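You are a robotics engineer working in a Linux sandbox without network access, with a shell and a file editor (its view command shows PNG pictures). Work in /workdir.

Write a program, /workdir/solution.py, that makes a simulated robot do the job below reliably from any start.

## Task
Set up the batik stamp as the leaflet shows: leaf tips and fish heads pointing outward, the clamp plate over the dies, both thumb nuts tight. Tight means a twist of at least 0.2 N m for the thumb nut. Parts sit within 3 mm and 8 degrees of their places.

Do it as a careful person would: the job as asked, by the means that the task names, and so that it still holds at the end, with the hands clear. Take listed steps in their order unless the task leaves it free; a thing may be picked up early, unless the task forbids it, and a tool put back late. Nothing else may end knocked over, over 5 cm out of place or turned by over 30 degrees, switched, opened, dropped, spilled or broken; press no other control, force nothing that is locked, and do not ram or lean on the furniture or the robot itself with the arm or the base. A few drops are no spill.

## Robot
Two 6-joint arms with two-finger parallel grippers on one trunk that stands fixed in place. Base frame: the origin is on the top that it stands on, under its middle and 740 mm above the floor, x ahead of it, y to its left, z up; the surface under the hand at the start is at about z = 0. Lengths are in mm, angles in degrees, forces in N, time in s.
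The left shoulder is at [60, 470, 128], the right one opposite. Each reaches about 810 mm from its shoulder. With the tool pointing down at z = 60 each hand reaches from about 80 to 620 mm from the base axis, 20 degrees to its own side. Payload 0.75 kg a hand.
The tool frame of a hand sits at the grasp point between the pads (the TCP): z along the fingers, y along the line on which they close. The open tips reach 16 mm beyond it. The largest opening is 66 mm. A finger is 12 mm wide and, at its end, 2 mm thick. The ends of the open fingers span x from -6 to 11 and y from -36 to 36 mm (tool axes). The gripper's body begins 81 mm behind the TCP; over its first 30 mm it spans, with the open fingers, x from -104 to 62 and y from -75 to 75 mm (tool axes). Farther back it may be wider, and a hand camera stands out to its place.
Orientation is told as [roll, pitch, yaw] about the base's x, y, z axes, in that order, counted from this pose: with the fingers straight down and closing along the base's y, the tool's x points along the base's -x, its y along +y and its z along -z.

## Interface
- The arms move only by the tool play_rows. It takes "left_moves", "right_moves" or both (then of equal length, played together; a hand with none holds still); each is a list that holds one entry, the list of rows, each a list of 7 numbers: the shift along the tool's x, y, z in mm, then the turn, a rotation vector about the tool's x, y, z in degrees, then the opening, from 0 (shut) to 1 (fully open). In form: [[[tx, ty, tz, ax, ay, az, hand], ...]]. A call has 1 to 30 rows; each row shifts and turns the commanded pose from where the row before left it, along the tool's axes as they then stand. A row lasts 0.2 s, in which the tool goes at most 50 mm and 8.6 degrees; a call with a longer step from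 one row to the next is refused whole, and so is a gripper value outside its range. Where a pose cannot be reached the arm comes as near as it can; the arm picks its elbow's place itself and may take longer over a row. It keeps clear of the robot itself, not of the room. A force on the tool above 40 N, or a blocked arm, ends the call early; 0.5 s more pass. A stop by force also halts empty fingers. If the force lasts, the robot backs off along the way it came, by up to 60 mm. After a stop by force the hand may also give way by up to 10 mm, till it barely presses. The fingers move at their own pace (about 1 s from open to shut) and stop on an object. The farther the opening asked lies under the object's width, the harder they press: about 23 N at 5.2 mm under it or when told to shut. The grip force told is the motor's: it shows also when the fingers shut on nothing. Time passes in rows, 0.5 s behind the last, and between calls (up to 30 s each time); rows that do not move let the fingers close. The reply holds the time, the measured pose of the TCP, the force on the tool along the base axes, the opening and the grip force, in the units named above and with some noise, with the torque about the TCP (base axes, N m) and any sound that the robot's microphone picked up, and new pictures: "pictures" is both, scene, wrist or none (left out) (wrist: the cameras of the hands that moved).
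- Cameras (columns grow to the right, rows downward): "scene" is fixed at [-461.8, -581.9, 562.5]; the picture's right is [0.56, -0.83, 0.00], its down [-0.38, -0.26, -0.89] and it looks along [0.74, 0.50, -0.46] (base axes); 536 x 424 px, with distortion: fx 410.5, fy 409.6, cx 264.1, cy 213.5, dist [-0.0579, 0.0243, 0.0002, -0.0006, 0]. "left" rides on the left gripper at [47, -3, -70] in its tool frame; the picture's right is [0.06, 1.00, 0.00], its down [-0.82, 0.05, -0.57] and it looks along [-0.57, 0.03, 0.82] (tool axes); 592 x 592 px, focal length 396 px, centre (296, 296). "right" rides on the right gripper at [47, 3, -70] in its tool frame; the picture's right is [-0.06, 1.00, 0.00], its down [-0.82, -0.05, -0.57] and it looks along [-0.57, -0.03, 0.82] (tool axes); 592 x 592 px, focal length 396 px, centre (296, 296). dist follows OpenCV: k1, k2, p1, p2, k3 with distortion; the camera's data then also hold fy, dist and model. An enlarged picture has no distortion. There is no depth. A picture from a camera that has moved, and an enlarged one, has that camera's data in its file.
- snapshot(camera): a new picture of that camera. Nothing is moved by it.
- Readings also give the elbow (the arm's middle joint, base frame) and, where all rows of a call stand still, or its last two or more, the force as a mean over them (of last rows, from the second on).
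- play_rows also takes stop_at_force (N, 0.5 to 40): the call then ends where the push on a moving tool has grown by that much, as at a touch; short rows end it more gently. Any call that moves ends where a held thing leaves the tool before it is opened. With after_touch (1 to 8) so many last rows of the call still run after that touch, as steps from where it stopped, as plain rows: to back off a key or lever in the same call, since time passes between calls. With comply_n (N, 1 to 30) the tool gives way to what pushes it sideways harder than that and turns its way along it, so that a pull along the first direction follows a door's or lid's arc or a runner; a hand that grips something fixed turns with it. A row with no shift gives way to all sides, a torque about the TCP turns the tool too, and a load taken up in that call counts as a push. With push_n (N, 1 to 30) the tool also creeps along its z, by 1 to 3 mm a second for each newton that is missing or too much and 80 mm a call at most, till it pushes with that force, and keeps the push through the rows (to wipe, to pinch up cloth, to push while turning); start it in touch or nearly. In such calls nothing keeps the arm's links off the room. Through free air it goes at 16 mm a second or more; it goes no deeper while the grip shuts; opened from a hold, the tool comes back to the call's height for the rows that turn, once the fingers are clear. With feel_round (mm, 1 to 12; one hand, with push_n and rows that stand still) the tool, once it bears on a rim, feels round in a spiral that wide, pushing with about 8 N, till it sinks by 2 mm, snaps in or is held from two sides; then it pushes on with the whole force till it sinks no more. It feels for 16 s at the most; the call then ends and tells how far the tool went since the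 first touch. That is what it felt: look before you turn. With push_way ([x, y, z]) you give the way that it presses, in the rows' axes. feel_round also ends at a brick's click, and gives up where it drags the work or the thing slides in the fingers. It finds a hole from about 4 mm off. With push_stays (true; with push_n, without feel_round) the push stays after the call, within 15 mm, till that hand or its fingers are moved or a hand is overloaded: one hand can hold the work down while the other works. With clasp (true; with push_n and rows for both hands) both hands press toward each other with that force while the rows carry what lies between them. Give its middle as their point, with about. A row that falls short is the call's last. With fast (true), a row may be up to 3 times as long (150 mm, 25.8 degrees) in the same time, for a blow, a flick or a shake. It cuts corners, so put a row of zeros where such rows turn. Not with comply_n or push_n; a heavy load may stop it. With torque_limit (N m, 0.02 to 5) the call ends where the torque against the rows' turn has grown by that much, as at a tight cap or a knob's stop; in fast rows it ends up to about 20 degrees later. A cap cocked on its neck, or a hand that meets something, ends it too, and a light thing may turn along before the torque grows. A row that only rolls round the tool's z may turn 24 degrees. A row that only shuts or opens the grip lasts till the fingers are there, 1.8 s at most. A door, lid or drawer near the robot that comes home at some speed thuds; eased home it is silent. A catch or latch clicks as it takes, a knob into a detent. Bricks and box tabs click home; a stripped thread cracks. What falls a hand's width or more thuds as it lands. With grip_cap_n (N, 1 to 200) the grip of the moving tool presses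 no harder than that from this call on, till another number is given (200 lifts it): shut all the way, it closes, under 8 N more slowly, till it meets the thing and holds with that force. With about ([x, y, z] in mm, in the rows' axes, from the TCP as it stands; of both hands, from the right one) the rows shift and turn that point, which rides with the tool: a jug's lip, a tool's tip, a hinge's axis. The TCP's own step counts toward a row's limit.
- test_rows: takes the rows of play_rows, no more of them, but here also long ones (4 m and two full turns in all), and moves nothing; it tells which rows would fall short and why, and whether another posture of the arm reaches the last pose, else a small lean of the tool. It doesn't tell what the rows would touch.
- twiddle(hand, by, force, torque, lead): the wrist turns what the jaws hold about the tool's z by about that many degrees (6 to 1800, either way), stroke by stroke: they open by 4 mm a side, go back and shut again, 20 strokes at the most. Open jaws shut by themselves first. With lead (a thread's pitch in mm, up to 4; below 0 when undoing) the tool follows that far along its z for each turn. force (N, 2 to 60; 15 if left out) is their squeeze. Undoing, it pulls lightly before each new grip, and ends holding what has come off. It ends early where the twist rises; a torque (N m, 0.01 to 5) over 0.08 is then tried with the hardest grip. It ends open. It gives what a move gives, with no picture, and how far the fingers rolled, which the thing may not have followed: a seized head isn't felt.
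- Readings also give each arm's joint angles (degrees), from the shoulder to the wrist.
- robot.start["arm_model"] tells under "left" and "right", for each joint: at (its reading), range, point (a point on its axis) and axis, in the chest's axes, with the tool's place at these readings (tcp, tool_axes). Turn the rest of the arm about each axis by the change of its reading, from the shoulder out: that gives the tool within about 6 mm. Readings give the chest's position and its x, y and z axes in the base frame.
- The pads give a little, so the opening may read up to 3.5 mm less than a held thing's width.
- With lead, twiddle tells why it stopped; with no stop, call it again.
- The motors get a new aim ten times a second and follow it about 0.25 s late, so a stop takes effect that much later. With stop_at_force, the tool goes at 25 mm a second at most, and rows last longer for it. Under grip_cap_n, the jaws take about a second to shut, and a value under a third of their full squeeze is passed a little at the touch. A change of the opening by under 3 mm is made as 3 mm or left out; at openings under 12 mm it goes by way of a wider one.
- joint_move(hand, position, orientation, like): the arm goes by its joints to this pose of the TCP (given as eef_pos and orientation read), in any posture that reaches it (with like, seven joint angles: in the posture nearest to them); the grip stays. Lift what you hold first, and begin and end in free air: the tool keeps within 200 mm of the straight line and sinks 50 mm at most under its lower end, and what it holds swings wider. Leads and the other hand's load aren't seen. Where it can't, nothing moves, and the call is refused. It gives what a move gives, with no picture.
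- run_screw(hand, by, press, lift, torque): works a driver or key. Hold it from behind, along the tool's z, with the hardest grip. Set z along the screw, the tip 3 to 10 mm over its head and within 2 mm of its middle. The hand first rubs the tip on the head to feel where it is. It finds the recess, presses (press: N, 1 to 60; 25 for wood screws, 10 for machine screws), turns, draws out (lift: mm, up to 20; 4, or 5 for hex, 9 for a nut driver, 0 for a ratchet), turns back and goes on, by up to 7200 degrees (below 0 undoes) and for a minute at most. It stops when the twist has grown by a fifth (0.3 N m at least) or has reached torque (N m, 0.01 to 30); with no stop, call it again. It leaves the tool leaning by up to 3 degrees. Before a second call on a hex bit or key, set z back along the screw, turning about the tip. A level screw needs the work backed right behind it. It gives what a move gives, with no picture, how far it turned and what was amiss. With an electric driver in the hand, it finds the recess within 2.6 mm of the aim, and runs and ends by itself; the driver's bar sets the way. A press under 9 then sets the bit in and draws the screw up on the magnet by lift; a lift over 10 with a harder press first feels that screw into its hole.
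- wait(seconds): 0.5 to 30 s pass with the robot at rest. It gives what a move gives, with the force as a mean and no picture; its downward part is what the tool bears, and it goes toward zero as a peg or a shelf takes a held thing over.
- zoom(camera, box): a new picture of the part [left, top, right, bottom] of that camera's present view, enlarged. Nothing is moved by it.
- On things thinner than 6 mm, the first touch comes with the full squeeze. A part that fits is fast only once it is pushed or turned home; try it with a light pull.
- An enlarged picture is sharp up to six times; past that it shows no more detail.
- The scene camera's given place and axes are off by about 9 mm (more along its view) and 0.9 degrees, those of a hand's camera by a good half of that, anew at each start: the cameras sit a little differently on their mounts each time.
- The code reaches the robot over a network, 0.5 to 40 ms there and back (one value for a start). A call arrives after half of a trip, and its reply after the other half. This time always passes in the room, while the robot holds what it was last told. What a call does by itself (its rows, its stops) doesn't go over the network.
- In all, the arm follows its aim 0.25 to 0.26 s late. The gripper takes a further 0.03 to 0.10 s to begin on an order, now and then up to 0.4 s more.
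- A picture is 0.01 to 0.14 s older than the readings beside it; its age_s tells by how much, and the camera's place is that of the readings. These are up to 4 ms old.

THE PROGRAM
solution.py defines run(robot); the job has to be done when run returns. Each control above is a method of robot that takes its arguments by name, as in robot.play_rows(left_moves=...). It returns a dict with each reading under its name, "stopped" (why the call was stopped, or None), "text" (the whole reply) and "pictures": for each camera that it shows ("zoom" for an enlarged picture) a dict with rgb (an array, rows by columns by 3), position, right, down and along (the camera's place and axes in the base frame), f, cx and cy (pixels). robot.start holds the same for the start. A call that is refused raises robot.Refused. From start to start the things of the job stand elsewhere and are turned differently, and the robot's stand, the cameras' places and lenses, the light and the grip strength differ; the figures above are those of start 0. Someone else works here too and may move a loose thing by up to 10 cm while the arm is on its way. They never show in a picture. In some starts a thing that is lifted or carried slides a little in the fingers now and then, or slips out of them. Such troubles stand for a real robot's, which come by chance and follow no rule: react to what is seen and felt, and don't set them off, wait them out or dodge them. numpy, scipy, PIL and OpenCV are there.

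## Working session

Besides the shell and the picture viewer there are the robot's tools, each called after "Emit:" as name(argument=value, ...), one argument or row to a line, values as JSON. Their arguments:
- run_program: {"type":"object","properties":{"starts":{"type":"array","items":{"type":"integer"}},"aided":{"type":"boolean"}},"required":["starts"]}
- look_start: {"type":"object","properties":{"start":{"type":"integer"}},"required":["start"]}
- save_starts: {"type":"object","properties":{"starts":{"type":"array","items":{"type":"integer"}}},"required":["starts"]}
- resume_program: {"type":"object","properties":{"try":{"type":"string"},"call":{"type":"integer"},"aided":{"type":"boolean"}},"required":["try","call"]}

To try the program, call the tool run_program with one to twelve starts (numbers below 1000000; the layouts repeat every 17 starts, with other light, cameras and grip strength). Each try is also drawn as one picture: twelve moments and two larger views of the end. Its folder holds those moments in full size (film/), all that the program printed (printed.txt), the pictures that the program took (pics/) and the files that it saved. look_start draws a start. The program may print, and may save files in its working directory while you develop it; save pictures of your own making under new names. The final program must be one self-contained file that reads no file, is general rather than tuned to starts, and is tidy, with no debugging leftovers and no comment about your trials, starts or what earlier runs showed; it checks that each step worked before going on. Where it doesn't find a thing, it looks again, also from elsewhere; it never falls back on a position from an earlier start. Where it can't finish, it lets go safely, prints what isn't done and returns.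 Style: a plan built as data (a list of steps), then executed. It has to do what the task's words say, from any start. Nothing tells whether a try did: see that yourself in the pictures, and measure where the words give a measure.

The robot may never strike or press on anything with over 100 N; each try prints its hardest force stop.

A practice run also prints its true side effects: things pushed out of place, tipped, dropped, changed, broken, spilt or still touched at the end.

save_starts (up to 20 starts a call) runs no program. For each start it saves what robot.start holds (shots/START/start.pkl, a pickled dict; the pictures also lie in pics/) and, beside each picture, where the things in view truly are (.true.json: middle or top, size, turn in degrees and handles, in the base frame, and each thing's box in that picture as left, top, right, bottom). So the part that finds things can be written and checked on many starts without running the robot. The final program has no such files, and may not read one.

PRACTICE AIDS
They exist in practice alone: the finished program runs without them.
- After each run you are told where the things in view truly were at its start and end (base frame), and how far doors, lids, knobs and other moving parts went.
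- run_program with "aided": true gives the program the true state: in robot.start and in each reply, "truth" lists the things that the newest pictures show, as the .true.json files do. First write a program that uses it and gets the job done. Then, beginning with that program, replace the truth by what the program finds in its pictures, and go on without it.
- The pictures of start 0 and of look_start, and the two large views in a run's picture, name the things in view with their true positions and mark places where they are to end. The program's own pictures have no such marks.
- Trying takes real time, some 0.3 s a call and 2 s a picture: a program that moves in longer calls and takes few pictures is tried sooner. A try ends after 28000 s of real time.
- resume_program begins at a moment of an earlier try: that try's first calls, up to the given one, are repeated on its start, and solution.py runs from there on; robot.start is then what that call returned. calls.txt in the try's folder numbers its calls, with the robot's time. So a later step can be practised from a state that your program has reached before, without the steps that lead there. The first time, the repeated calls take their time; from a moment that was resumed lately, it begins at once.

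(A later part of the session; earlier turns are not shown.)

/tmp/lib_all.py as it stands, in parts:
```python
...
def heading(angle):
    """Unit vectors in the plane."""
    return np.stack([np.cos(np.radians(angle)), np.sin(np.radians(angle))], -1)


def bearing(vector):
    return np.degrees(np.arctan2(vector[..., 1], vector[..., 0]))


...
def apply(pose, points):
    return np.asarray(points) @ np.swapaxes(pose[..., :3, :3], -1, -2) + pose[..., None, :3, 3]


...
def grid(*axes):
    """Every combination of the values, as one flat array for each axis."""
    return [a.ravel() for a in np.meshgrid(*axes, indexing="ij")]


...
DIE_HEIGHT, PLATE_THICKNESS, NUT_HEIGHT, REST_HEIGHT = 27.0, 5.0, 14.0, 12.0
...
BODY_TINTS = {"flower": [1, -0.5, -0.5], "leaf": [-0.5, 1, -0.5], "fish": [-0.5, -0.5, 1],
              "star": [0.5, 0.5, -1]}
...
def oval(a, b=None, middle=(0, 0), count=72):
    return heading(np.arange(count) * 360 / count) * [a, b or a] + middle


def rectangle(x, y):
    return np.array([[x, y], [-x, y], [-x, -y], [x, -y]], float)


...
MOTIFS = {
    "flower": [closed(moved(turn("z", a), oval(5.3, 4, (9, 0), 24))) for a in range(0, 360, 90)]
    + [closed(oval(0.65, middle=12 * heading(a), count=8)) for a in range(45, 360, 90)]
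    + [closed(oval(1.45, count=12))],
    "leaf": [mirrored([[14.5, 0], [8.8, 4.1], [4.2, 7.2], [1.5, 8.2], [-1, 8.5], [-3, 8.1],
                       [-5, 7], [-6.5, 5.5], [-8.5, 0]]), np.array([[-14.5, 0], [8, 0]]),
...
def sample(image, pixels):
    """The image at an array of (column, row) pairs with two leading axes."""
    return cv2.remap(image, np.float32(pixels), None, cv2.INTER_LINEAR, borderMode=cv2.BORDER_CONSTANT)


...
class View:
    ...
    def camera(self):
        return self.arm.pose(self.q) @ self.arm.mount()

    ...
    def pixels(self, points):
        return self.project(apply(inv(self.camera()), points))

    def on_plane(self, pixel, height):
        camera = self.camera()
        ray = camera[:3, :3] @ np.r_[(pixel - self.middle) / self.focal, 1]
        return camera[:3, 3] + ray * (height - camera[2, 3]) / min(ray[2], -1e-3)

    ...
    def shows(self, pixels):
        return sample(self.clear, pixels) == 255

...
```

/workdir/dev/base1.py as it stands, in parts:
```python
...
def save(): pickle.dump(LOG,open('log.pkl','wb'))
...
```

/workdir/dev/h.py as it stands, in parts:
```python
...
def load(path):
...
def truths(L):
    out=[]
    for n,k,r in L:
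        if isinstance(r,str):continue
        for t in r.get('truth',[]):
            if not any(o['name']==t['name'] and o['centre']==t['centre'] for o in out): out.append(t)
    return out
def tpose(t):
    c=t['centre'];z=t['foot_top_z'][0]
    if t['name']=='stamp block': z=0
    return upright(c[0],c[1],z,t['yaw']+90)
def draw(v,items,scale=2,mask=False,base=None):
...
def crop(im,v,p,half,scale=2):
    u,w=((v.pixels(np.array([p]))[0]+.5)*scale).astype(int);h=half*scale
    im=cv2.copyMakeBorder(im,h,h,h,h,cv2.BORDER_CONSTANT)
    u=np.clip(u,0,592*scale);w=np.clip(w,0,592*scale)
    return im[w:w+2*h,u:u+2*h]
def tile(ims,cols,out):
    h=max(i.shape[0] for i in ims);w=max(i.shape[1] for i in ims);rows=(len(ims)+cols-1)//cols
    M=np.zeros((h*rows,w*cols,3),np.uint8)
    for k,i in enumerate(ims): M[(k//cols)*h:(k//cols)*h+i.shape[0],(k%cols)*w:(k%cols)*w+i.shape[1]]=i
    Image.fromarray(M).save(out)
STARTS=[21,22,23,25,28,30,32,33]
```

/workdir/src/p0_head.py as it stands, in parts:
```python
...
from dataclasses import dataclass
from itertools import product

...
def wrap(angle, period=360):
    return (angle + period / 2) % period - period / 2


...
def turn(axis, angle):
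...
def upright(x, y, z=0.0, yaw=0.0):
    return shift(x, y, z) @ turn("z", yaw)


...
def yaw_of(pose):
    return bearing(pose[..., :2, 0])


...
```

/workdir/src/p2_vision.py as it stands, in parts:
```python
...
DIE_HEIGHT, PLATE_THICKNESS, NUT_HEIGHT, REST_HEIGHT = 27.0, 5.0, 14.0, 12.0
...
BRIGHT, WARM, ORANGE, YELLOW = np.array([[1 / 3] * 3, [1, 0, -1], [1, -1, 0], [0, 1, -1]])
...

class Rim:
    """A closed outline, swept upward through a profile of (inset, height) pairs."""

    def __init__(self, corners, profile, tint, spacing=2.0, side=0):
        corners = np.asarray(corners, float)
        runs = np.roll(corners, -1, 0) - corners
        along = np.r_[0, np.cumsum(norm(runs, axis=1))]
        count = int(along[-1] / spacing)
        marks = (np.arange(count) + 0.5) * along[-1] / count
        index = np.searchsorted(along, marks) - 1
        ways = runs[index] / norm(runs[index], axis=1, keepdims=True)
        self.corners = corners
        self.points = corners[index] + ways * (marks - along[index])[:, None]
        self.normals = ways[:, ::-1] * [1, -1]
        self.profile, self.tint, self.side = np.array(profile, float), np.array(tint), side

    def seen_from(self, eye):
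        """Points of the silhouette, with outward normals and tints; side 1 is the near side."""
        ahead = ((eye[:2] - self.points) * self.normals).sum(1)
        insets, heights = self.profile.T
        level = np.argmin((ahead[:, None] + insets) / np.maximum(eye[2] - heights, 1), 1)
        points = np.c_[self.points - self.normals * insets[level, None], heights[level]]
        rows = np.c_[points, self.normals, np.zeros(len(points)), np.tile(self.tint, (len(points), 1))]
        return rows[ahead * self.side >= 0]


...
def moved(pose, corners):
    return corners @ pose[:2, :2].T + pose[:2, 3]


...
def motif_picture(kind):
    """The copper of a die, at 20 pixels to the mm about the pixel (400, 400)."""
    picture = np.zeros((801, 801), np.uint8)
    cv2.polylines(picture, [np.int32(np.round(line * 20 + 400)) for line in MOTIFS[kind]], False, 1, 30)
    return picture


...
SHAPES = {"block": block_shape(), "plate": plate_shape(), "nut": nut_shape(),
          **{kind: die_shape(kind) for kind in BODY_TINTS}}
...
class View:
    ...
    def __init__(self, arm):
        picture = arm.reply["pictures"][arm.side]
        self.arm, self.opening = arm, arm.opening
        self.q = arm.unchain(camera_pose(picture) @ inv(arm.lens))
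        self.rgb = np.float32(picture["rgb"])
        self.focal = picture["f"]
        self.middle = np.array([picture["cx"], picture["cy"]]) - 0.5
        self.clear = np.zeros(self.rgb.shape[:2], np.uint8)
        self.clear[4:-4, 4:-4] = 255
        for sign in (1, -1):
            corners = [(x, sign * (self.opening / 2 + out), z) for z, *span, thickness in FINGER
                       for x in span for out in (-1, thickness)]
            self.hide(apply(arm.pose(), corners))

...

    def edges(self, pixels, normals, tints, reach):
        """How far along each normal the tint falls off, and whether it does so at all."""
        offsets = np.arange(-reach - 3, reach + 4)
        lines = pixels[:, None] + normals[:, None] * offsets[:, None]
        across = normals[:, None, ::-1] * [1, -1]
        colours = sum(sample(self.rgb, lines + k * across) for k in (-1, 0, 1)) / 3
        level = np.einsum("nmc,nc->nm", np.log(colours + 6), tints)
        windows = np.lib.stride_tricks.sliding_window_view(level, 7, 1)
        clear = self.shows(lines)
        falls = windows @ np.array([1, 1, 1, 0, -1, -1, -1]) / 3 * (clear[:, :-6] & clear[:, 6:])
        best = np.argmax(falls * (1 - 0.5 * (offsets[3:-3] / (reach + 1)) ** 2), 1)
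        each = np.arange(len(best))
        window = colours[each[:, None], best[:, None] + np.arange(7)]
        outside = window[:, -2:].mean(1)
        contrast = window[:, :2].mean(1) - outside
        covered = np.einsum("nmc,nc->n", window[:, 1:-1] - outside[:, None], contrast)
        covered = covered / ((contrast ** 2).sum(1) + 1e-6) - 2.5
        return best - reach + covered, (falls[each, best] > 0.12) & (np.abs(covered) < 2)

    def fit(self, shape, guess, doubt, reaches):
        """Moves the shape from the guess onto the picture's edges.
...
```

View /tmp/m.png

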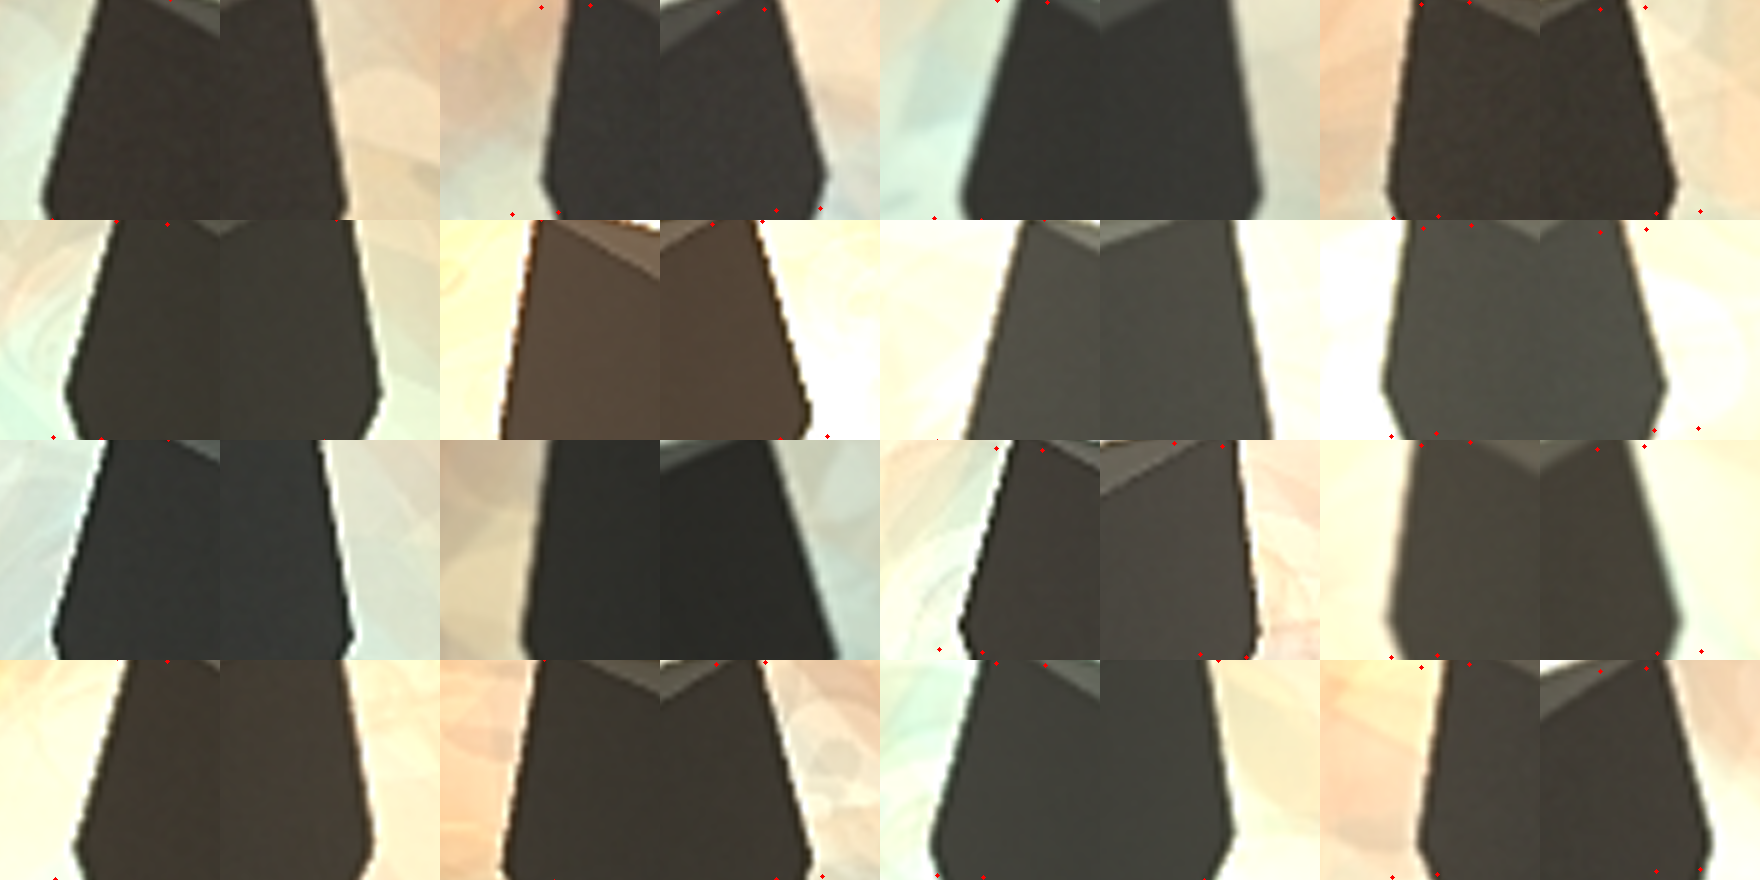

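```bash
cd /workdir/dev && cat >> h.py <<'EOF'
def loadcal(st):
    L,arms,views=load('/workdir/runs/013_start%d'%st)
    Bf,E=pickle.load(open('/workdir/dev/cal.pkl','rb'))[st]
    for s in arms: arms[s].errors=E[s]
    T=truths(L);B=tpose([t for t in T if t['name']=='stamp block'][0])
    K={'flower die':'flower','leaf die':'leaf','fish die':'fish','star die':'star','thumb nut':'nut','clamp plate':'plate','stamp block':'block'}
    things=[(K[t['name']],Bf@inv(B)@tpose(t)) for t in T if t['name'] in K]
    return arms,views,Bf,things
EOF
cat > c1.py <<'EOF'
from h import *
from collections import defaultdict
S=defaultdict(list);ims=[]
for st in STARTS:
    arms,views,B,things=loadcal(st)
    for s in arms:
        vs=[v for v in views if v.arm.side==s]
        ims.append(cv2.resize(np.uint8(vs[2 if s=='left' else 3].rgb),(400,400),interpolation=cv2.INTER_AREA))
        tabs=[]
        for v in vs:
            x,y=grid(np.arange(0,500,10),np.arange(-450,450,10));px=v.pixels(np.c_[x,y,0*x])[None]
            ok=v.shows(px)[0];c=np.log(sample(v.rgb,px)[0][ok]+6)
            t=c[(c[:,1]-c[:,0]>.1)]
            v.table=np.median(t,0);tabs.append(np.r_[np.exp(v.table)-6,len(t)/len(c)])
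            def add(name,P):
                px=v.pixels(P)[None];ok=v.shows(px)[0]
                if ok.sum(): S[name].append(np.log(sample(v.rgb,px)[0][ok]+6)-v.table)
            S['table'].append(t[::5]-v.table)
            for k,P in things:
                if k in BODY_TINTS:
                    e=(inv(P)@v.camera())[:2,3];d=norm(e)
                    if 60<d<400: add(k,apply(P,np.c_[17*heading(bearing(e)+np.arange(-50,51,20)),np.full(6,12)]))
                if k=='nut': add(k,apply(P,np.c_[oval(8,count=8),np.full(8,14)]))
                if k=='plate': add(k,apply(P,np.c_[oval(26,count=12),np.full(12,5)]))
                if k=='block':
                    add(k,apply(P,np.c_[oval(70,count=24),np.full(24,66)]));add('base',apply(P,np.c_[rectangle(70,105),np.full(4,48)]))
        print(st,s,np.min(tabs,0),np.max(tabs,0))
tile(ims,4,'/tmp/m.png')
im=np.full((900,1100,3),255,np.uint8)
C=dict(table=(0,160,160),flower=(255,0,0),leaf=(0,160,0),fish=(0,0,255),star=(200,200,0),nut=(255,160,0),plate=(150,150,150),block=(130,50,0),base=(0,0,0))
for a in np.arange(-2,3,.5):
    cv2.line(im,(int(300+a*300),0),(int(300+a*300),900),(220,220,220));cv2.line(im,(0,int(300-a*250)),(1100,int(300-a*250)),(220,220,220))
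for k,c in C.items():
    X=np.vstack(S[k]);a=X[:,0]-X[:,1];b=X[:,2]-X[:,1];l=X.mean(1)
    print(k,len(X),'a',np.percentile(a,[5,50,95]),'b',np.percentile(b,[5,50,95]),'l',np.percentile(l,[5,50,95]))
    for u,w in list(zip(a,b))[::max(1,len(a)//1500)]: cv2.circle(im,(int(300+u*300),int(300-w*250)),1,c,-1)
Image.fromarray(im).save('/tmp/m2.png')
EOF
python c1.py
```

```text
21 left [ 94.3  114.16 106.51   0.36] [120.47 144.07 134.98   0.96]
21 right [ 94.75 117.44 114.05   0.36] [124.44 150.31 147.23   0.76]
22 left [ 91.36 116.36 113.11   0.33] [109.73 141.72 137.77   0.91]
22 right [ 98.31 119.49 110.67   0.3 ] [120.79 146.05 135.79   0.72]
23 left [105.48 129.09 119.     0.34] [123.44 148.15 137.78   0.89]
23 right [32.   50.   69.27  0.  ] [153.21 170.15 150.74   0.13]
25 left [122.82 154.62 147.07   0.26] [156.93 193.1  183.07   0.9 ]
25 right [126.38 155.6  145.56   0.35] [162.41 197.3  185.64   0.72]
28 left [ 95.   127.   126.33   0.31] [115.1  148.44 148.05   0.91]
28 right [ 85.91 111.   109.34   0.3 ] [102.19 132.04 130.15   0.73]
30 left [110.81 134.99 128.83   0.35] [133.57 163.03 156.04   0.92]
30 right [114.17 140.1  128.43   0.34] [144.72 174.   161.81   0.77]
32 left [112.26 133.27 121.95   0.38] [143.33 165.56 153.47   0.89]
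32 right [105.06 128.24 119.36   0.42] [130.66 155.   145.08   0.73]
33 left [107.98 138.88 132.3    0.4 ] [131.6  165.09 157.69   0.94]
33 right [112.21 137.42 131.21   0.37] [139.   166.42 158.84   0.81]
table 40967 a [-0.02  0.    0.03] b [-0.02  0.    0.01] l [-0.35 -0.    0.08]
flower 373 a [0.87 1.15 1.38] b [-0.1   0.01  0.06] l [-1.31 -1.05 -0.58]
leaf 1040 a [-0.74 -0.61 -0.26] b [-0.7  -0.59 -0.39] l [-1.36 -1.15 -0.71]
fish 1072 a [-0.37 -0.26 -0.03] b [0.41 0.59 0.67] l [-1.28 -1.08 -0.66]
star 724 a [0.31 0.36 0.67] b [-1.44 -1.1  -0.37] l [-0.9  -0.61 -0.19]
nut 1227 a [0.38 0.49 0.53] b [-1.07 -0.97 -0.63] l [-1.03 -0.5   0.04]
plate 908 a [0.34 0.37 0.4 ] b [-0.27 -0.22 -0.2 ] l [0.07 0.16 0.22]
block 3461 a [0.6  0.67 0.75] b [-0.55 -0.37 -0.24] l [-0.54 -0.38 -0.2 ]
base 404 a [0.29 0.33 0.37] b [-0.18 -0.14 -0.12] l [0.13 0.25 0.36]
```

View /tmp/m.png

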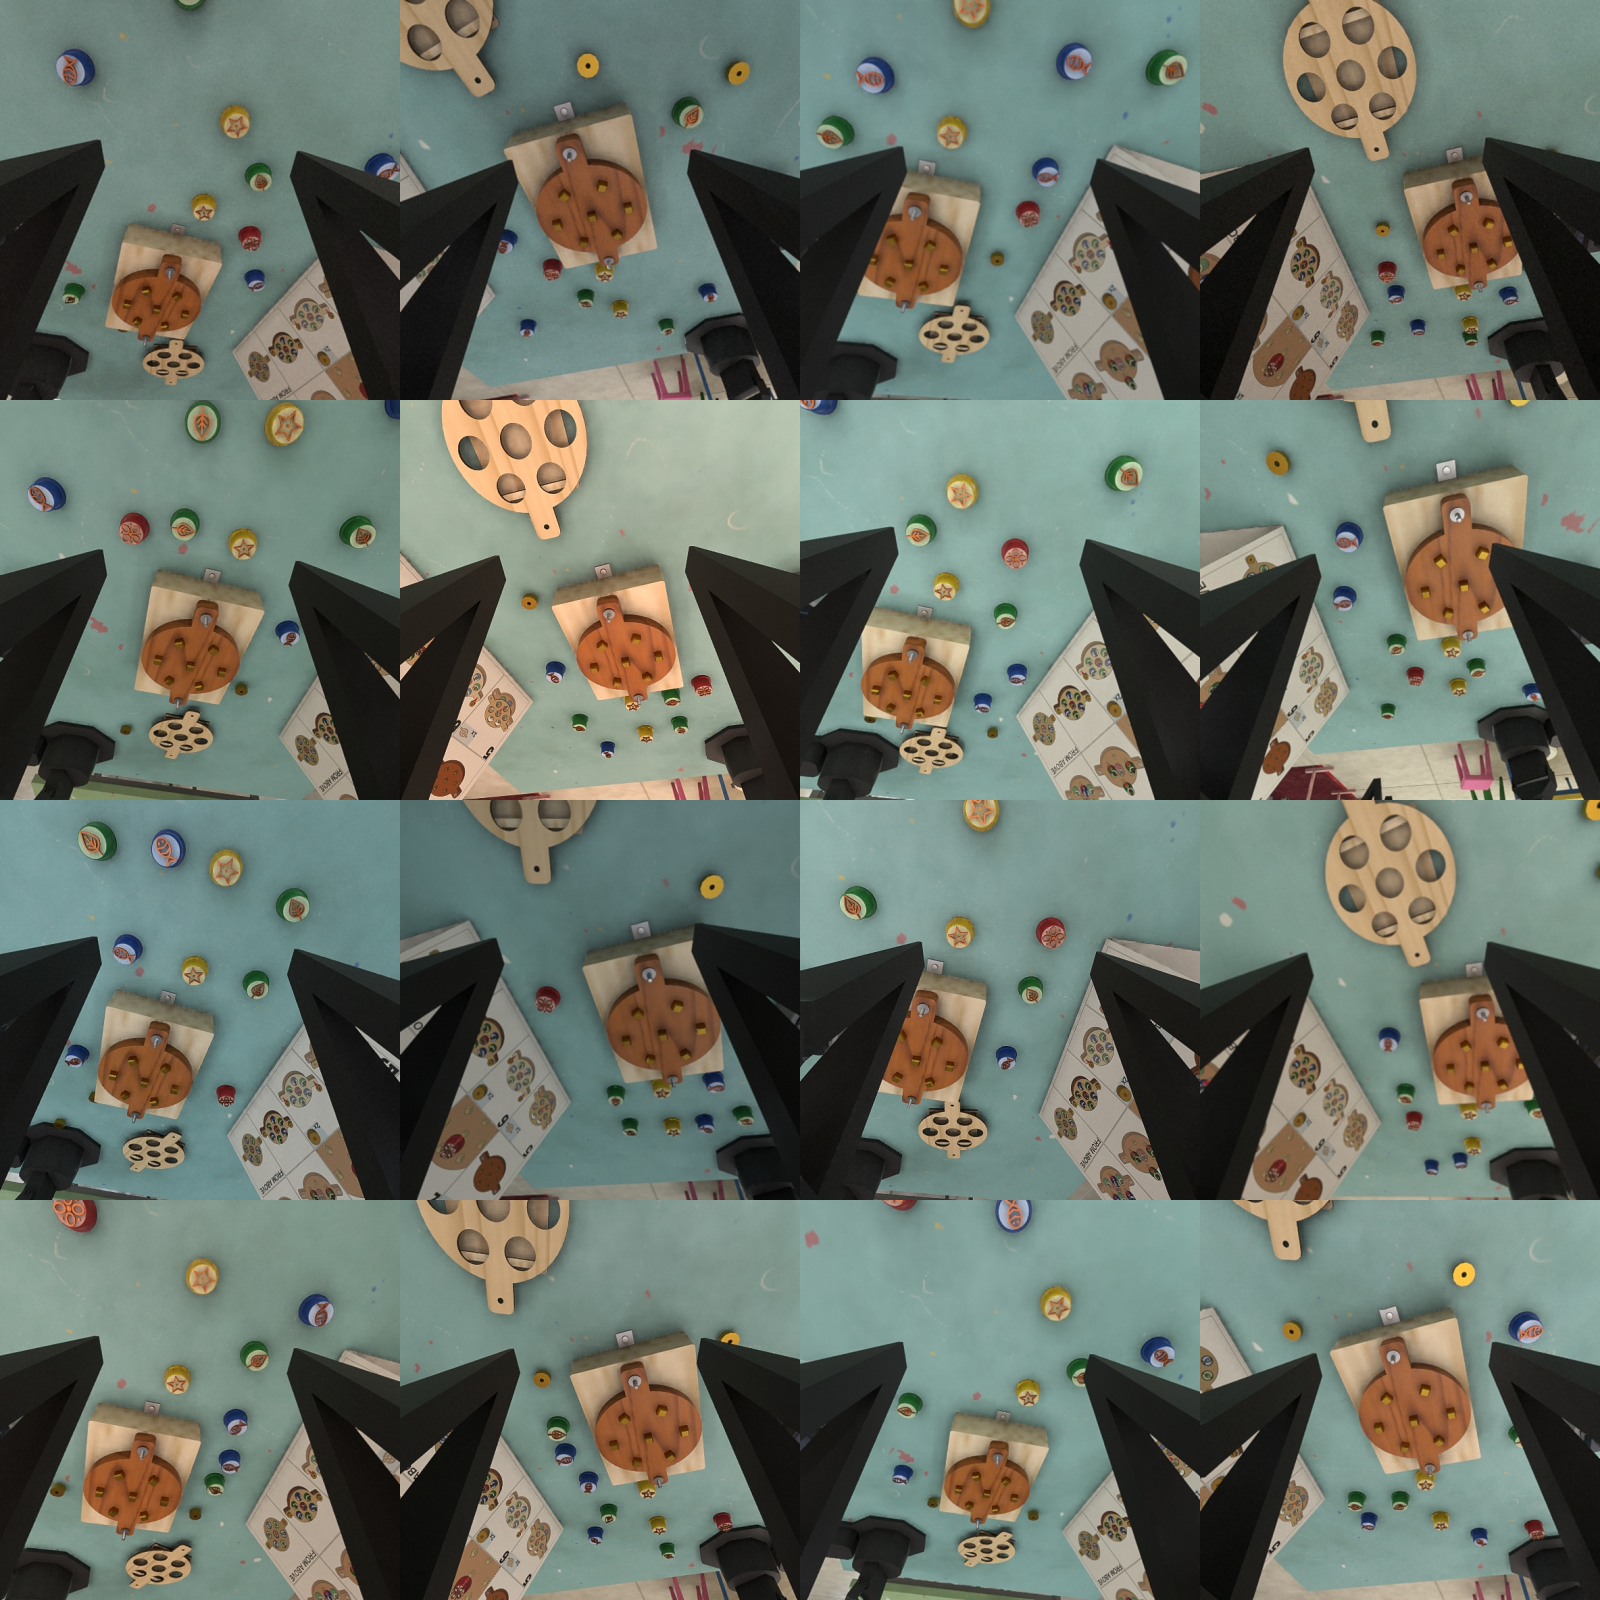

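View /tmp/m2.png

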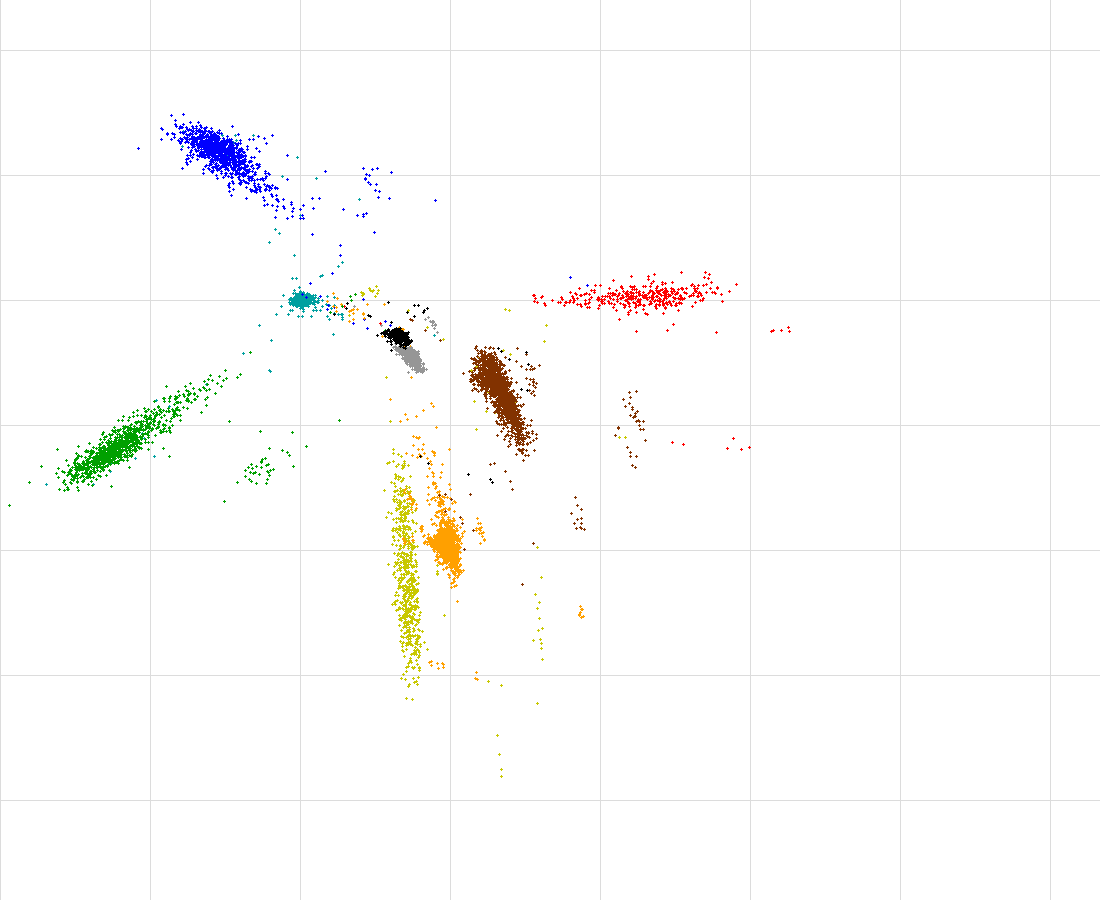

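```bash
cd /workdir && python - <<'EOF'
s=open('src/p2_vision.py').read()
s=s.replace('''        self.rgb = np.float32(picture["rgb"])
''','''        self.rgb = np.float32(picture["rgb"])
        self.logs = np.log(cv2.GaussianBlur(self.rgb, (0, 0), 0.8) + 6)
''')
s=s.replace('''    def edges(self, pixels, normals, tints, reach):''','''    def hues(self):
        return self.logs[..., ::2] - self.logs[..., 1:2]

    @cached_property
    def colours(self):
        """For each pixel, the number of the nearest entry of HUES."""
        hues = self.hues() - self.arm.table_hue
        return np.argmin([((hues - np.float32(hue)) ** 2).sum(-1) for hue in HUES.values()], 0)

    def mask(self, colour):
        return (self.colours == list(HUES).index(colour)) & (self.clear > 0)

    def votes(self, colour, points):
        """1 where the points show this colour, -1 where they show another, 0 where hidden."""
        ballot = np.float32(self.clear > 0) * (2 * np.float32(self.mask(colour)) - 1)
        return sample(ballot, self.pixels(points))

    def edges(self, pixels, normals, tints, reach):''')
s=s.replace('''class Rim:''','''# Logarithms of red and of blue over green, less those of the table.
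HUES = {"table": (0, 0), "grey": (0.22, 0.03), "stain": (0.5, 0.03), "plate": (0.36, -0.2),
        "block": (0.67, -0.37), "flower": (1.1, 0), "leaf": (-0.45, -0.5), "fish": (-0.2, 0.5),
        "yellow": (0.43, -0.9)}


class Rim:''')
open('src/p2_vision.py','w').write(s)
s=open('src/p0_head.py').read()
s=s.replace('from itertools','from functools import cached_property\nfrom itertools')
open('src/p0_head.py','w').write(s)
EOF
cat > src/p3_find.py <<'EOF'


# ---------------------------------------------------------------- finding things

MAP_STEP, MAP_CORNER = 5.0, np.array([-300.0, -800.0])


def map_points(height):
    """The points of a level grid over the table, as rows of equal y."""
    x, y = np.meshgrid(np.arange(240), np.arange(320))
    return np.dstack([MAP_CORNER[0] + MAP_STEP * x, MAP_CORNER[1] + MAP_STEP * y, height + 0 * x])


def table_hue(views):
    """The hue that most of the ground near the robot has in these views."""
    x, y = grid(np.arange(100, 450, 10), np.arange(-450, 450, 10))
    hues = []
    for view in views:
        pixels = view.pixels(np.c_[x, y, 0 * x][None])
        hues.append(sample(view.hues(), pixels)[view.shows(pixels)])
    hues = np.vstack(hues)
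    cells, counts = np.unique(np.round(hues / 0.04), axis=0, return_counts=True)
    return np.median(hues[norm(hues - 0.04 * cells[np.argmax(counts)], axis=1) < 0.07], 0)


def search_outline(view, kind, base, top):
    """Where the block or the plate, with its underside at base, best covers its colour."""
    votes = view.votes(kind, map_points(base + top))
    half, best, pose = 28, -np.inf, None
    for yaw in range(-90, 90, 6):
        outlines = [np.int32(np.round(16 * (moved(turn("z", yaw), rim.corners) / MAP_STEP + half)))
                    for rim in SHAPES[kind][:8 if kind == "plate" else 1]]
        stencil = np.zeros((2 * half + 1,) * 2, np.float32)
        cv2.polylines(stencil, outlines[:1], True, -1, 7, shift=4)
        cv2.fillPoly(stencil, outlines[:1], 1, shift=4)
        cv2.fillPoly(stencil, outlines[1:], 0, shift=4)
        _, score, _, corner = cv2.minMaxLoc(cv2.matchTemplate(votes, stencil, cv2.TM_CCORR))
        if score > best:
            best, pose = score, upright(*(MAP_CORNER + MAP_STEP * (np.array(corner) + half)), base, yaw)
    return best, pose


def blobs(view, colour):
    """Middle and radius, in pixels, of each patch of a colour."""
    mask = cv2.morphologyEx(np.uint8(view.mask(colour)), cv2.MORPH_CLOSE, np.ones((3, 3)))
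    outlines = cv2.findContours(mask, cv2.RETR_EXTERNAL, cv2.CHAIN_APPROX_SIMPLE)[0]
    return [cv2.minEnclosingCircle(outline) for outline in outlines if cv2.contourArea(outline) > 40]


def read_motif(view, kind, pose):
    """The die's pose turned to match its copper strips, and how well they match."""
    x, y = grid(*[np.arange(-14.5, 15, 0.5)] * 2)
    x, y = x[np.hypot(x, y) < 14.8], y[np.hypot(x, y) < 14.8]
    stencil = np.float32(motif_picture(kind)[np.int32(400 + 20 * y), np.int32(400 + 20 * x)])
    yaws = np.arange(-180, 180, 3.0)
    pixels = view.pixels(apply(pose @ turn("z", yaws), np.c_[x, y, 0 * x + DIE_HEIGHT - 0.5]))
    copper = np.minimum(view.logs @ np.float32(ORANGE), view.logs @ np.float32(YELLOW))
    copper = sample(copper, pixels)
    copper -= copper.mean(1, keepdims=True)
    stencil -= stencil.mean()
    scores = copper @ stencil / (norm(copper, axis=1) * norm(stencil) + 1e-6)
    return pose @ turn("z", yaws[np.argmax(scores)]), scores
EOF
cd dev && cat > d1.py <<'EOF'
from h import *
for st in STARTS:
    arms,views,B,things=loadcal(st)
    E={s:arms[s].errors for s in arms}
    for s,A in arms.items():
        A.errors=0*A.errors
        A.table_hue=table_hue([v for v in views if v.arm is A and v.tag=='survey'])
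    sv=[v for v in views if v.tag=='survey']
    t=time.time()
    R=sorted([(*search_outline(v,'block',0,66),v) for v in sv],key=lambda r:-r[0])
    out=[]
    for sc,P,v in R[:7]:
        m=v.fit(SHAPES['block'],P,[15]*3+[4]*3,[25,12,6,3,2])
        out.append((int(sc),int(norm(P[:2,3]-B[:2,3])),int(yaw_of(P)),m.found,round(m.share,2)))
    print(st,[A.table_hue for A in arms.values()],round(time.time()-t,1),out)
    for s in arms: arms[s].errors=E[s]
    Pt=[p for k,p in things if k=='plate'][0]
    R=sorted([(*search_outline(v,'plate',12,5),v) for v in sv],key=lambda r:-r[0])
    out=[]
    for sc,P,v in R[:7]:
        m=v.fit(SHAPES['plate'],P,[10,10,3,1,1,6],[12,6,3,2])
        out.append((int(sc),int(norm(P[:2,3]-Pt[:2,3])),int(wrap(yaw_of(P)-yaw_of(Pt),180)),m.found,round(m.share,2)))
    print('   plate',out)
pal=np.array([(0,160,160),(128,128,128),(255,150,150),(230,210,160),(150,60,0),(255,0,0),(0,200,0),(0,0,255),(255,255,0)],np.uint8)
tile([pal[v.colours]*(v.clear[...,None]>0) for v in sv[::2]],3,'/tmp/m.png')
EOF
python d1.py 2>&1 | sed 's/np.float64//g'
```

```text
21 [array([-0.17, -0.06], dtype=float32), array([-0.2 , -0.03], dtype=float32)] 2.2 [(1147, 24, 0, 455, (0.84)), (941, 16, 0, 444, (0.8)), (661, 17, 0, 263, (0.83)), (651, 24, 0, 296, (0.88)), (354, 21, 0, 149, (0.85)), (217, 24, 0, 83, (0.83)), (208, 365, -59, 7, (0.04))]
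   plate [(1004, 0, 1, 442, (0.87)), (870, 4, 1, 420, (0.83)), (689, 0, 1, 264, (0.79)), (550, 0, 1, 252, (0.84)), (448, 1009, 31, 82, (0.16)), (334, 511, 13, 75, (0.15)), (315, 238, -76, 41, (0.08))]
22 [array([-0.24, -0.03], dtype=float32), array([-0.18, -0.07], dtype=float32)] 1.7 [(928, 23, 0, 363, (0.83)), (767, 21, -6, 308, (0.8)), (719, 527, 66, 87, (0.16)), (544, 33, -12, 222, (0.86)), (495, 25, 0, 219, (0.86)), (260, 23, 0, 124, (0.83)), (209, 545, 0, 16, (0.07))]
   plate [(1019, 0, -1, 489, (0.96)), (1004, 0, -1, 493, (0.97)), (949, 4, -1, 429, (0.84)), (806, 0, -1, 440, (1.0)), (711, 0, -1, 387, (0.99)), (559, 0, -1, 285, (0.99)), (527, 459, 28, 53, (0.11))]
23 [array([-0.18, -0.07], dtype=float32), array([-0.08, -0.11], dtype=float32)] 3.2 [(1167, 14, 0, 463, (0.84)), (1133, 18, 0, 463, (0.84)), (296, 69, -90, 23, (0.11)), (263, 28, 6, 108, (0.89)), (245, 50, -66, 24, (0.1)), (235, 68, -90, 37, (0.17)), (207, 547, 0, 11, (0.08))]
   plate [(956, 2, 2, 451, (0.89)), (945, 2, 2, 449, (0.89)), (917, 4, -3, 408, (0.8)), (752, 2, 2, 423, (0.97)), (635, 2, -3, 341, (0.96)), (423, 2, -3, 200, (0.97)), (384, 445, 26, 85, (0.17))]
25 [array([-0.2 , -0.05], dtype=float32), array([-0.2 , -0.06], dtype=float32)] 2.9 [(875, 10, 0, 367, (0.82)), (829, 575, 66, 79, (0.14)), (799, 33, 0, 382, (0.83)), (791, 34, 0, 369, (0.85)), (702, 36, -6, 281, (0.86)), (603, 33, 0, 265, (0.88)), (241, 5, 0, 81, (0.79))]
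   plate [(954, 2, 2, 473, (0.94)), (879, 5, 2, 418, (0.82)), (787, 2, 2, 391, (0.95)), (761, 2, 2, 455, (0.97)), (574, 2, 2, 315, (0.96)), (498, 558, 32, 54, (0.12)), (400, 226, 68, 39, (0.08))]
28 [array([-0.25, -0.01], dtype=float32), array([-0.25, -0.02], dtype=float32)] 1.9 [(1056, 0, 0, 460, (0.86)), (961, 24, 0, 378, (0.87)), (541, 19, 0, 222, (0.82)), (372, 530, -66, 43, (0.08)), (313, 29, 0, 140, (0.77)), (296, 14, 0, 136, (0.83)), (206, 331, -90, 5, (0.03))]
   plate [(932, 1, -1, 390, (0.77)), (931, 1, -1, 449, (0.91)), (895, 3, -1, 455, (0.92)), (818, 1, -1, 439, (0.91)), (612, 1, -1, 322, (0.98)), (409, 260, -37, 51, (0.11)), (406, 275, 82, 39, (0.09))]
30 [array([-0.19, -0.04], dtype=float32), array([-0.18, -0.07], dtype=float32)] 2.0 [(801, 15, 0, 329, (0.81)), (793, 6, 0, 340, (0.8)), (630, 512, -90, 70, (0.13)), (510, 30, 12, 214, (0.87)), (505, 6, 0, 211, (0.85)), (207, 547, 0, 15, (0.06)), (205, 513, 29, 5, (0.03))]
   plate [(910, 3, 1, 484, (0.98)), (876, 3, 1, 413, (0.81)), (839, 3, 1, 450, (0.98)), (749, 3, 1, 408, (0.99)), (734, 3, 1, 403, (0.99)), (716, 3, 1, 386, (0.98)), (654, 3, 1, 341, (0.99))]
32 [array([-0.15, -0.08], dtype=float32), array([-0.17, -0.06], dtype=float32)] 1.7 [(1118, 1, 0, 450, (0.88)), (857, 28, 0, 451, (0.87)), (764, 557, 78, 58, (0.1)), (481, 8, 0, 230, (0.8)), (340, 3, 0, 151, (0.84)), (243, 10, 0, 116, (0.81)), (208, 593, 0, 6, (0.03))]
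   plate [(979, 2, -1, 443, (0.88)), (957, 3, -1, 393, (0.77)), (938, 2, -1, 429, (0.89)), (828, 2, -1, 403, (0.89)), (551, 554, 52, 61, (0.12)), (505, 2, -1, 230, (0.92)), (409, 284, 82, 57, (0.13))]
33 [array([-0.21, -0.04], dtype=float32), array([-0.19, -0.05], dtype=float32)] 1.9 [(1207, 18, 0, 455, (0.84)), (1072, 43, 0, 455, (0.82)), (675, 22, 0, 280, (0.85)), (563, 11, 0, 236, (0.86)), (305, 18, 0, 124, (0.81)), (228, 13, 0, 104, (0.76)), (205, 654, 0, 12, (0.07))]
   plate [(978, 3, 0, 429, (0.84)), (946, 8, 0, 380, (0.75)), (822, 3, 0, 314, (0.81)), (811, 3, 0, 379, (0.86)), (427, 1049, 59, 84, (0.18)), (391, 3, 0, 169, (0.81)), (352, 259, -42, 38, (0.08))]
```

View /tmp/m.png

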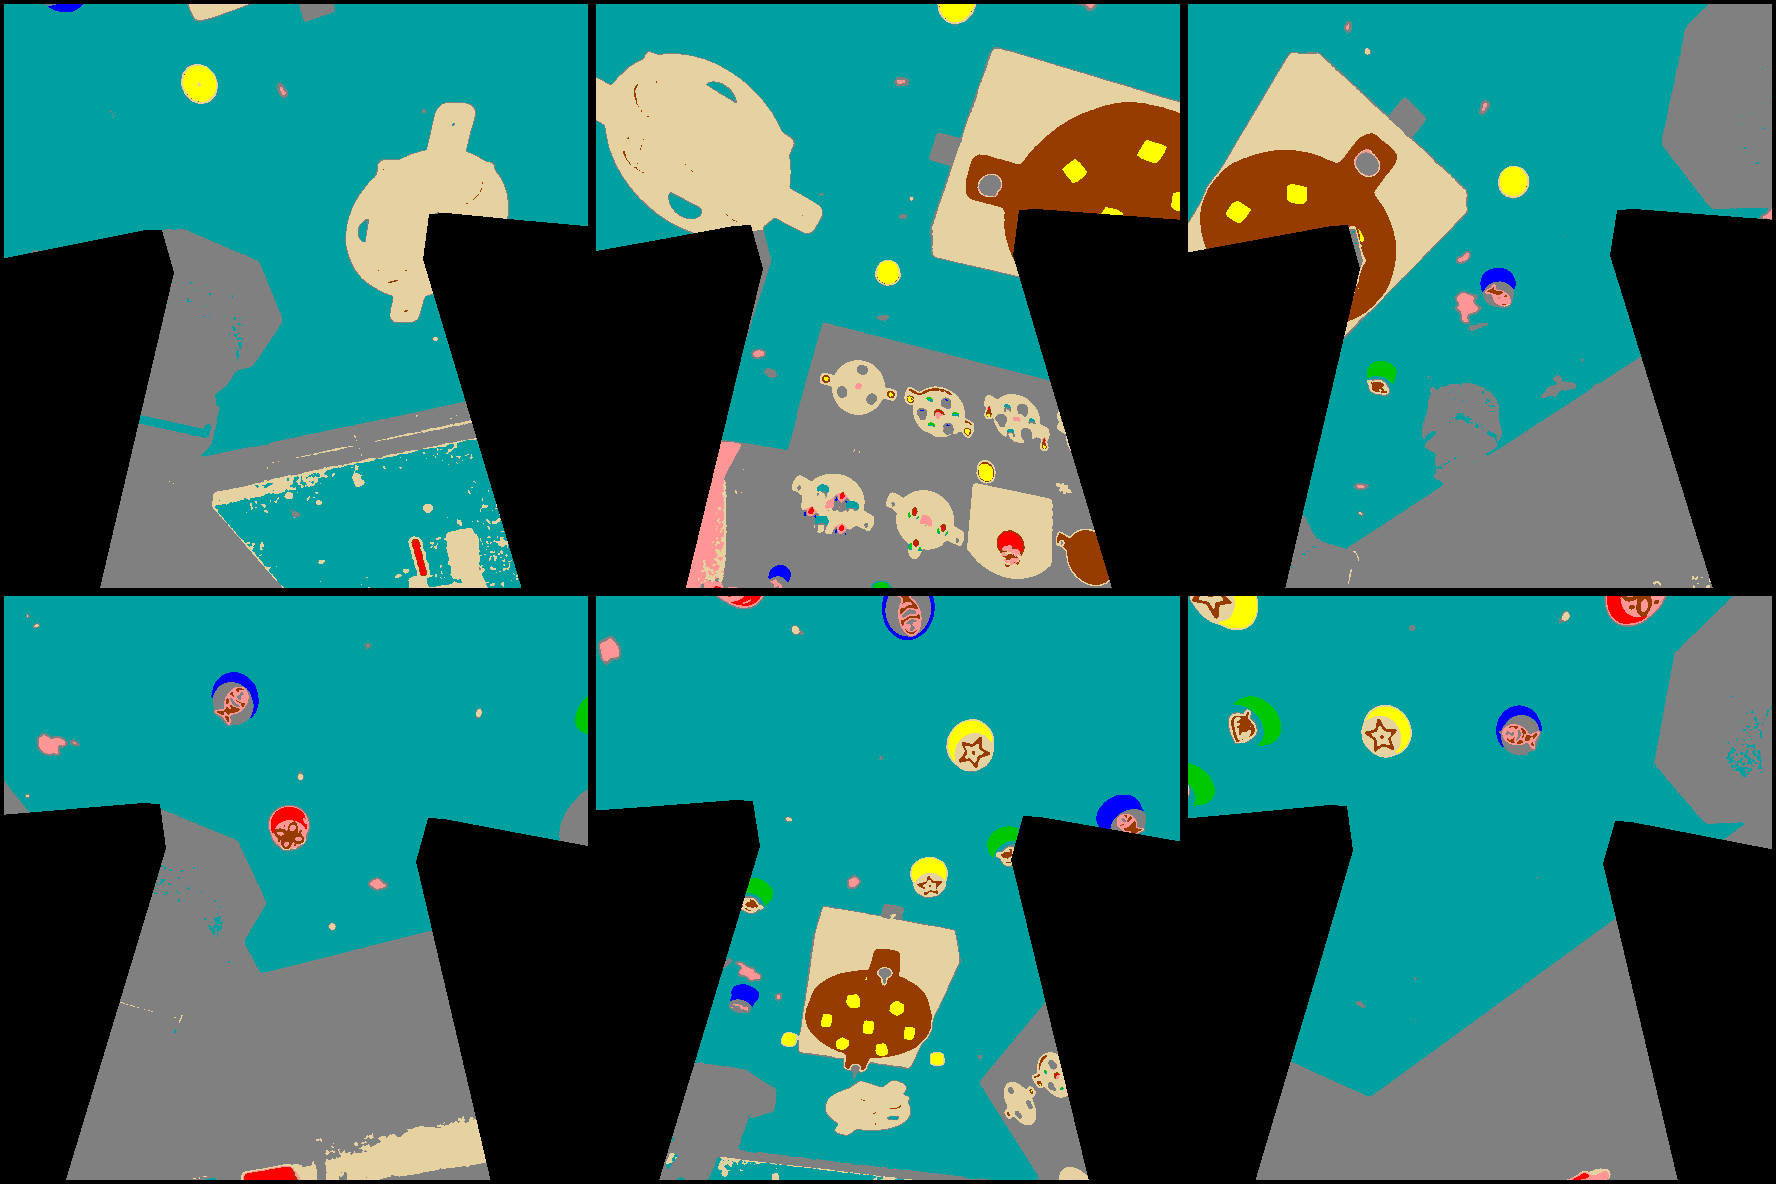

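```bash
cd /workdir && cat >> src/p3_find.py <<'EOF'


SIZES = {"nut": (13, NUT_HEIGHT), **{kind: (20, DIE_HEIGHT) for kind in BODY_TINTS}}
STANDING = [8, 8, 0.3, 0.3, 0.3, 0.01]


def flats_of_nut(view, pose):
    tries = [view.fit(SHAPES["nut"], pose @ turn("z", yaw), [1, 1, 0.1, 0.1, 0.1, 5], [2, 2])
             for yaw in (0, 10, 20)]
    return max(tries, key=lambda match: np.trace(match.information))


def round_parts(view, floor):
    """The dies and nuts that stand in this view, at the height floor."""
    eye = view.camera()[:3, 3]
    for kind, (radius, height) in SIZES.items():
        for pixel, size in blobs(view, kind if kind in HUES else "yellow"):
            point = view.on_plane(np.array(pixel), floor + height / 3)
            scale = view.focal / apply(inv(view.camera()), [point])[0, 2]
            if not 0.7 < size / scale / radius < 1.45 or norm(point - eye) > 520:
                continue
            reaches = np.int32(np.ceil(np.r_[np.array([7, 4, 2]) * scale, 2, 2]))
            match = view.fit(SHAPES[kind], upright(*point[:2], floor), STANDING, reaches)
            yield kind, match, norm(point - eye), size / scale / radius
EOF
cd dev && cat > d2.py <<'EOF'
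from h import *
from collections import defaultdict
good=defaultdict(list);bad=[];ims=[];ims2=[]
for st in STARTS:
    arms,views,B,things=loadcal(st)
    for s,A in arms.items(): A.table_hue=table_hue([v for v in views if v.arm is A and v.tag=='survey'])
    seen=defaultdict(int);t=time.time()
    for v in views:
        for kind,m,d,rs in round_parts(v,0):
            ring=v.votes('table',apply(m.pose,np.c_[oval(SIZES[kind][0]+14,count=24),np.zeros(24)])[None])[0]
            sur=(ring>0).sum()/max(1,(ring!=0).sum())
            c=[(norm(P[:2,3]-m.pose[:2,3]),i) for i,(k,P) in enumerate(things) if k==kind];e,i=min(c)
            if e<12:
                row=[e,m.found,m.share,sur,rs,d]
                if kind in MOTIFS:
                    P,sc=read_motif(v,kind,m.pose);per=90 if kind=='flower' else 360
                    row+=[abs(wrap(yaw_of(P)-yaw_of(things[i][1]),per)),sc.max()]
                good[kind].append(row)
                if m.share>.55 and m.found>40 and sur>.4 and v.tag=='survey': seen[i]+=1
                if e>5 and m.share>.5 or (m.share<.5 and m.found>20): ims2.append(crop(draw(v,[(SHAPES[kind],m.pose,(255,0,255))]),v,m.pose[:3,3]+[0,0,12],45))
            elif m.share>.35:
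                bad.append((st,kind,int(e),m.found,round(m.share,2),round(sur,2),round(rs,2),int(d)))
                ims.append(crop(draw(v,[(SHAPES[kind],m.pose,(255,0,255))]),v,m.pose[:3,3]+[0,0,12],45))
    print(st,[seen[i] for i,(k,P) in enumerate(things) if k in SIZES],round(time.time()-t,1))
for k,g in good.items(): print(k,len(g));print(np.percentile(g,[0,5,50,95,100],axis=0))
print(len(bad),str([b for b in bad if b[5]>.2]).replace('np.float64',''))
tile(ims[:50]+[0*ims[0]]+ims2[:49],10,'/tmp/m.png')
EOF
python d2.py 2>&1
```

```text
21 [1, 4, 2, 3, 1, 4, 4, 6, 4, 2, 5] 9.1
22 [2, 4, 4, 2, 4, 4, 4, 1, 3, 6, 4] 8.5
23 [4, 6, 2, 5, 2, 2, 3, 4, 2, 4, 5] 7.1
25 [4, 4, 4, 2, 4, 4, 2, 3, 4, 4, 5] 6.7
28 [2, 4, 1, 4, 4, 4, 6, 4, 1, 3, 6] 6.5
30 [4, 3, 3, 1, 4, 4, 3, 2, 6, 2, 4] 6.3
32 [4, 2, 1, 3, 4, 2, 4, 3, 3, 6, 4] 7.7
33 [4, 4, 3, 2, 6, 2, 2, 3, 4, 5, 2] 6.7
nut 157
[[  0.01   7.     0.17   0.29   0.76 260.13]
 [  0.13  17.8    0.53   0.53   0.88 287.36]
 [  0.42  67.     0.71   0.94   1.02 377.  ]
 [  2.09  82.     0.89   1.     1.24 467.12]
 [  9.69  90.     0.98   1.     1.33 507.48]]
leaf 196
[[  0.04  10.     0.16   0.35   0.73 238.25   0.     0.  ]
 [  0.18  35.5    0.48   0.66   0.87 291.29   0.     0.26]
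 [  0.48  94.     0.71   0.92   0.99 384.74   1.08   0.56]
 [  1.27 115.     0.9    1.     1.2  491.26  80.01   0.7 ]
 [ 11.3  131.     1.     1.     1.33 519.55 177.73   0.76]]
fish 208
[[  0.06   2.     0.06   0.19   0.7  253.28   0.13   0.  ]
 [  0.18  34.35   0.46   0.58   0.86 270.38   0.14   0.29]
 [  0.46  93.     0.69   0.88   1.02 380.17   0.99   0.54]
 [  1.02 110.65   0.94   1.     1.21 498.99  17.94   0.72]
 [ 11.54 134.     1.     1.     1.34 517.06 178.41   0.77]]
star 146
[[  0.01   8.     0.15   0.3    0.72 280.1 ]
 [  0.1   35.75   0.6    0.55   0.82 301.23]
 [  0.32 118.     0.91   1.     0.98 369.58]
 [  1.   141.     0.99   1.     1.15 467.96]
 [ 11.15 142.     1.     1.     1.27 511.53]]
flower 67
[[  0.04  14.     0.25   0.46   0.75 264.8    0.58  -0.01]
 [  0.33  48.7    0.48   0.62   0.82 280.29   0.59   0.06]
 [  0.63  88.     0.7    0.88   0.96 378.07   1.     0.39]
 [  1.44 118.7    0.95   1.     1.17 465.99  16.71   0.6 ]
 [ 11.05 131.     0.98   1.     1.27 496.45  39.73   0.71]]
72 [(21, 'nut', 377, 43, (0.45), (0.75), (1.45), 430), (21, 'nut', 379, 16, (0.48), (1.0), (1.3), 417), (21, 'nut', 513, 12, (0.48), (0.82), (1.03), 446), (21, 'nut', 372, 26, (0.44), (0.38), (1.13), 328), (21, 'nut', 373, 14, (0.56), (1.0), (1.22), 343), (22, 'nut', 370, 27, (0.36), (0.93), (1.36), 353), (22, 'nut', 241, 36, (0.38), (0.46), (1.43), 428), (22, 'nut', 240, 18, (0.64), (1.0), (1.28), 343), (22, 'nut', 246, 15, (0.56), (1.0), (1.24), 372), (23, 'nut', 321, 11, (0.65), (0.6), (0.76), 319), (23, 'nut', 332, 43, (0.45), (0.38), (1.34), 374), (25, 'nut', 541, 33, (0.36), (1.0), (1.45), 369), (25, 'nut', 546, 12, (0.6), (1.0), (1.2), 355), (28, 'nut', 379, 14, (0.64), (1.0), (0.9), 376), (28, 'fish', 20, 22, (0.4), (0.62), (0.87), 286), (30, 'nut', 464, 17,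 (0.53), (0.92), (1.28), 384), (32, 'nut', 326, 27, (0.39), (0.92), (1.23), 372), (32, 'nut', 318, 35, (0.36), (0.79), (1.43), 398), (32, 'fish', 15, 16, (0.36), (1.0), (0.79), 264), (32, 'star', 14, 19, (0.37), (1.0), (0.84), 321), (33, 'nut', 367, 12, (0.6), (1.0), (0.9), 422), (33, 'nut', 494, 22, (0.36), (0.86), (1.27), 436), (33, 'nut', 354, 14, (0.54), (0.45), (1.02), 379)]
```

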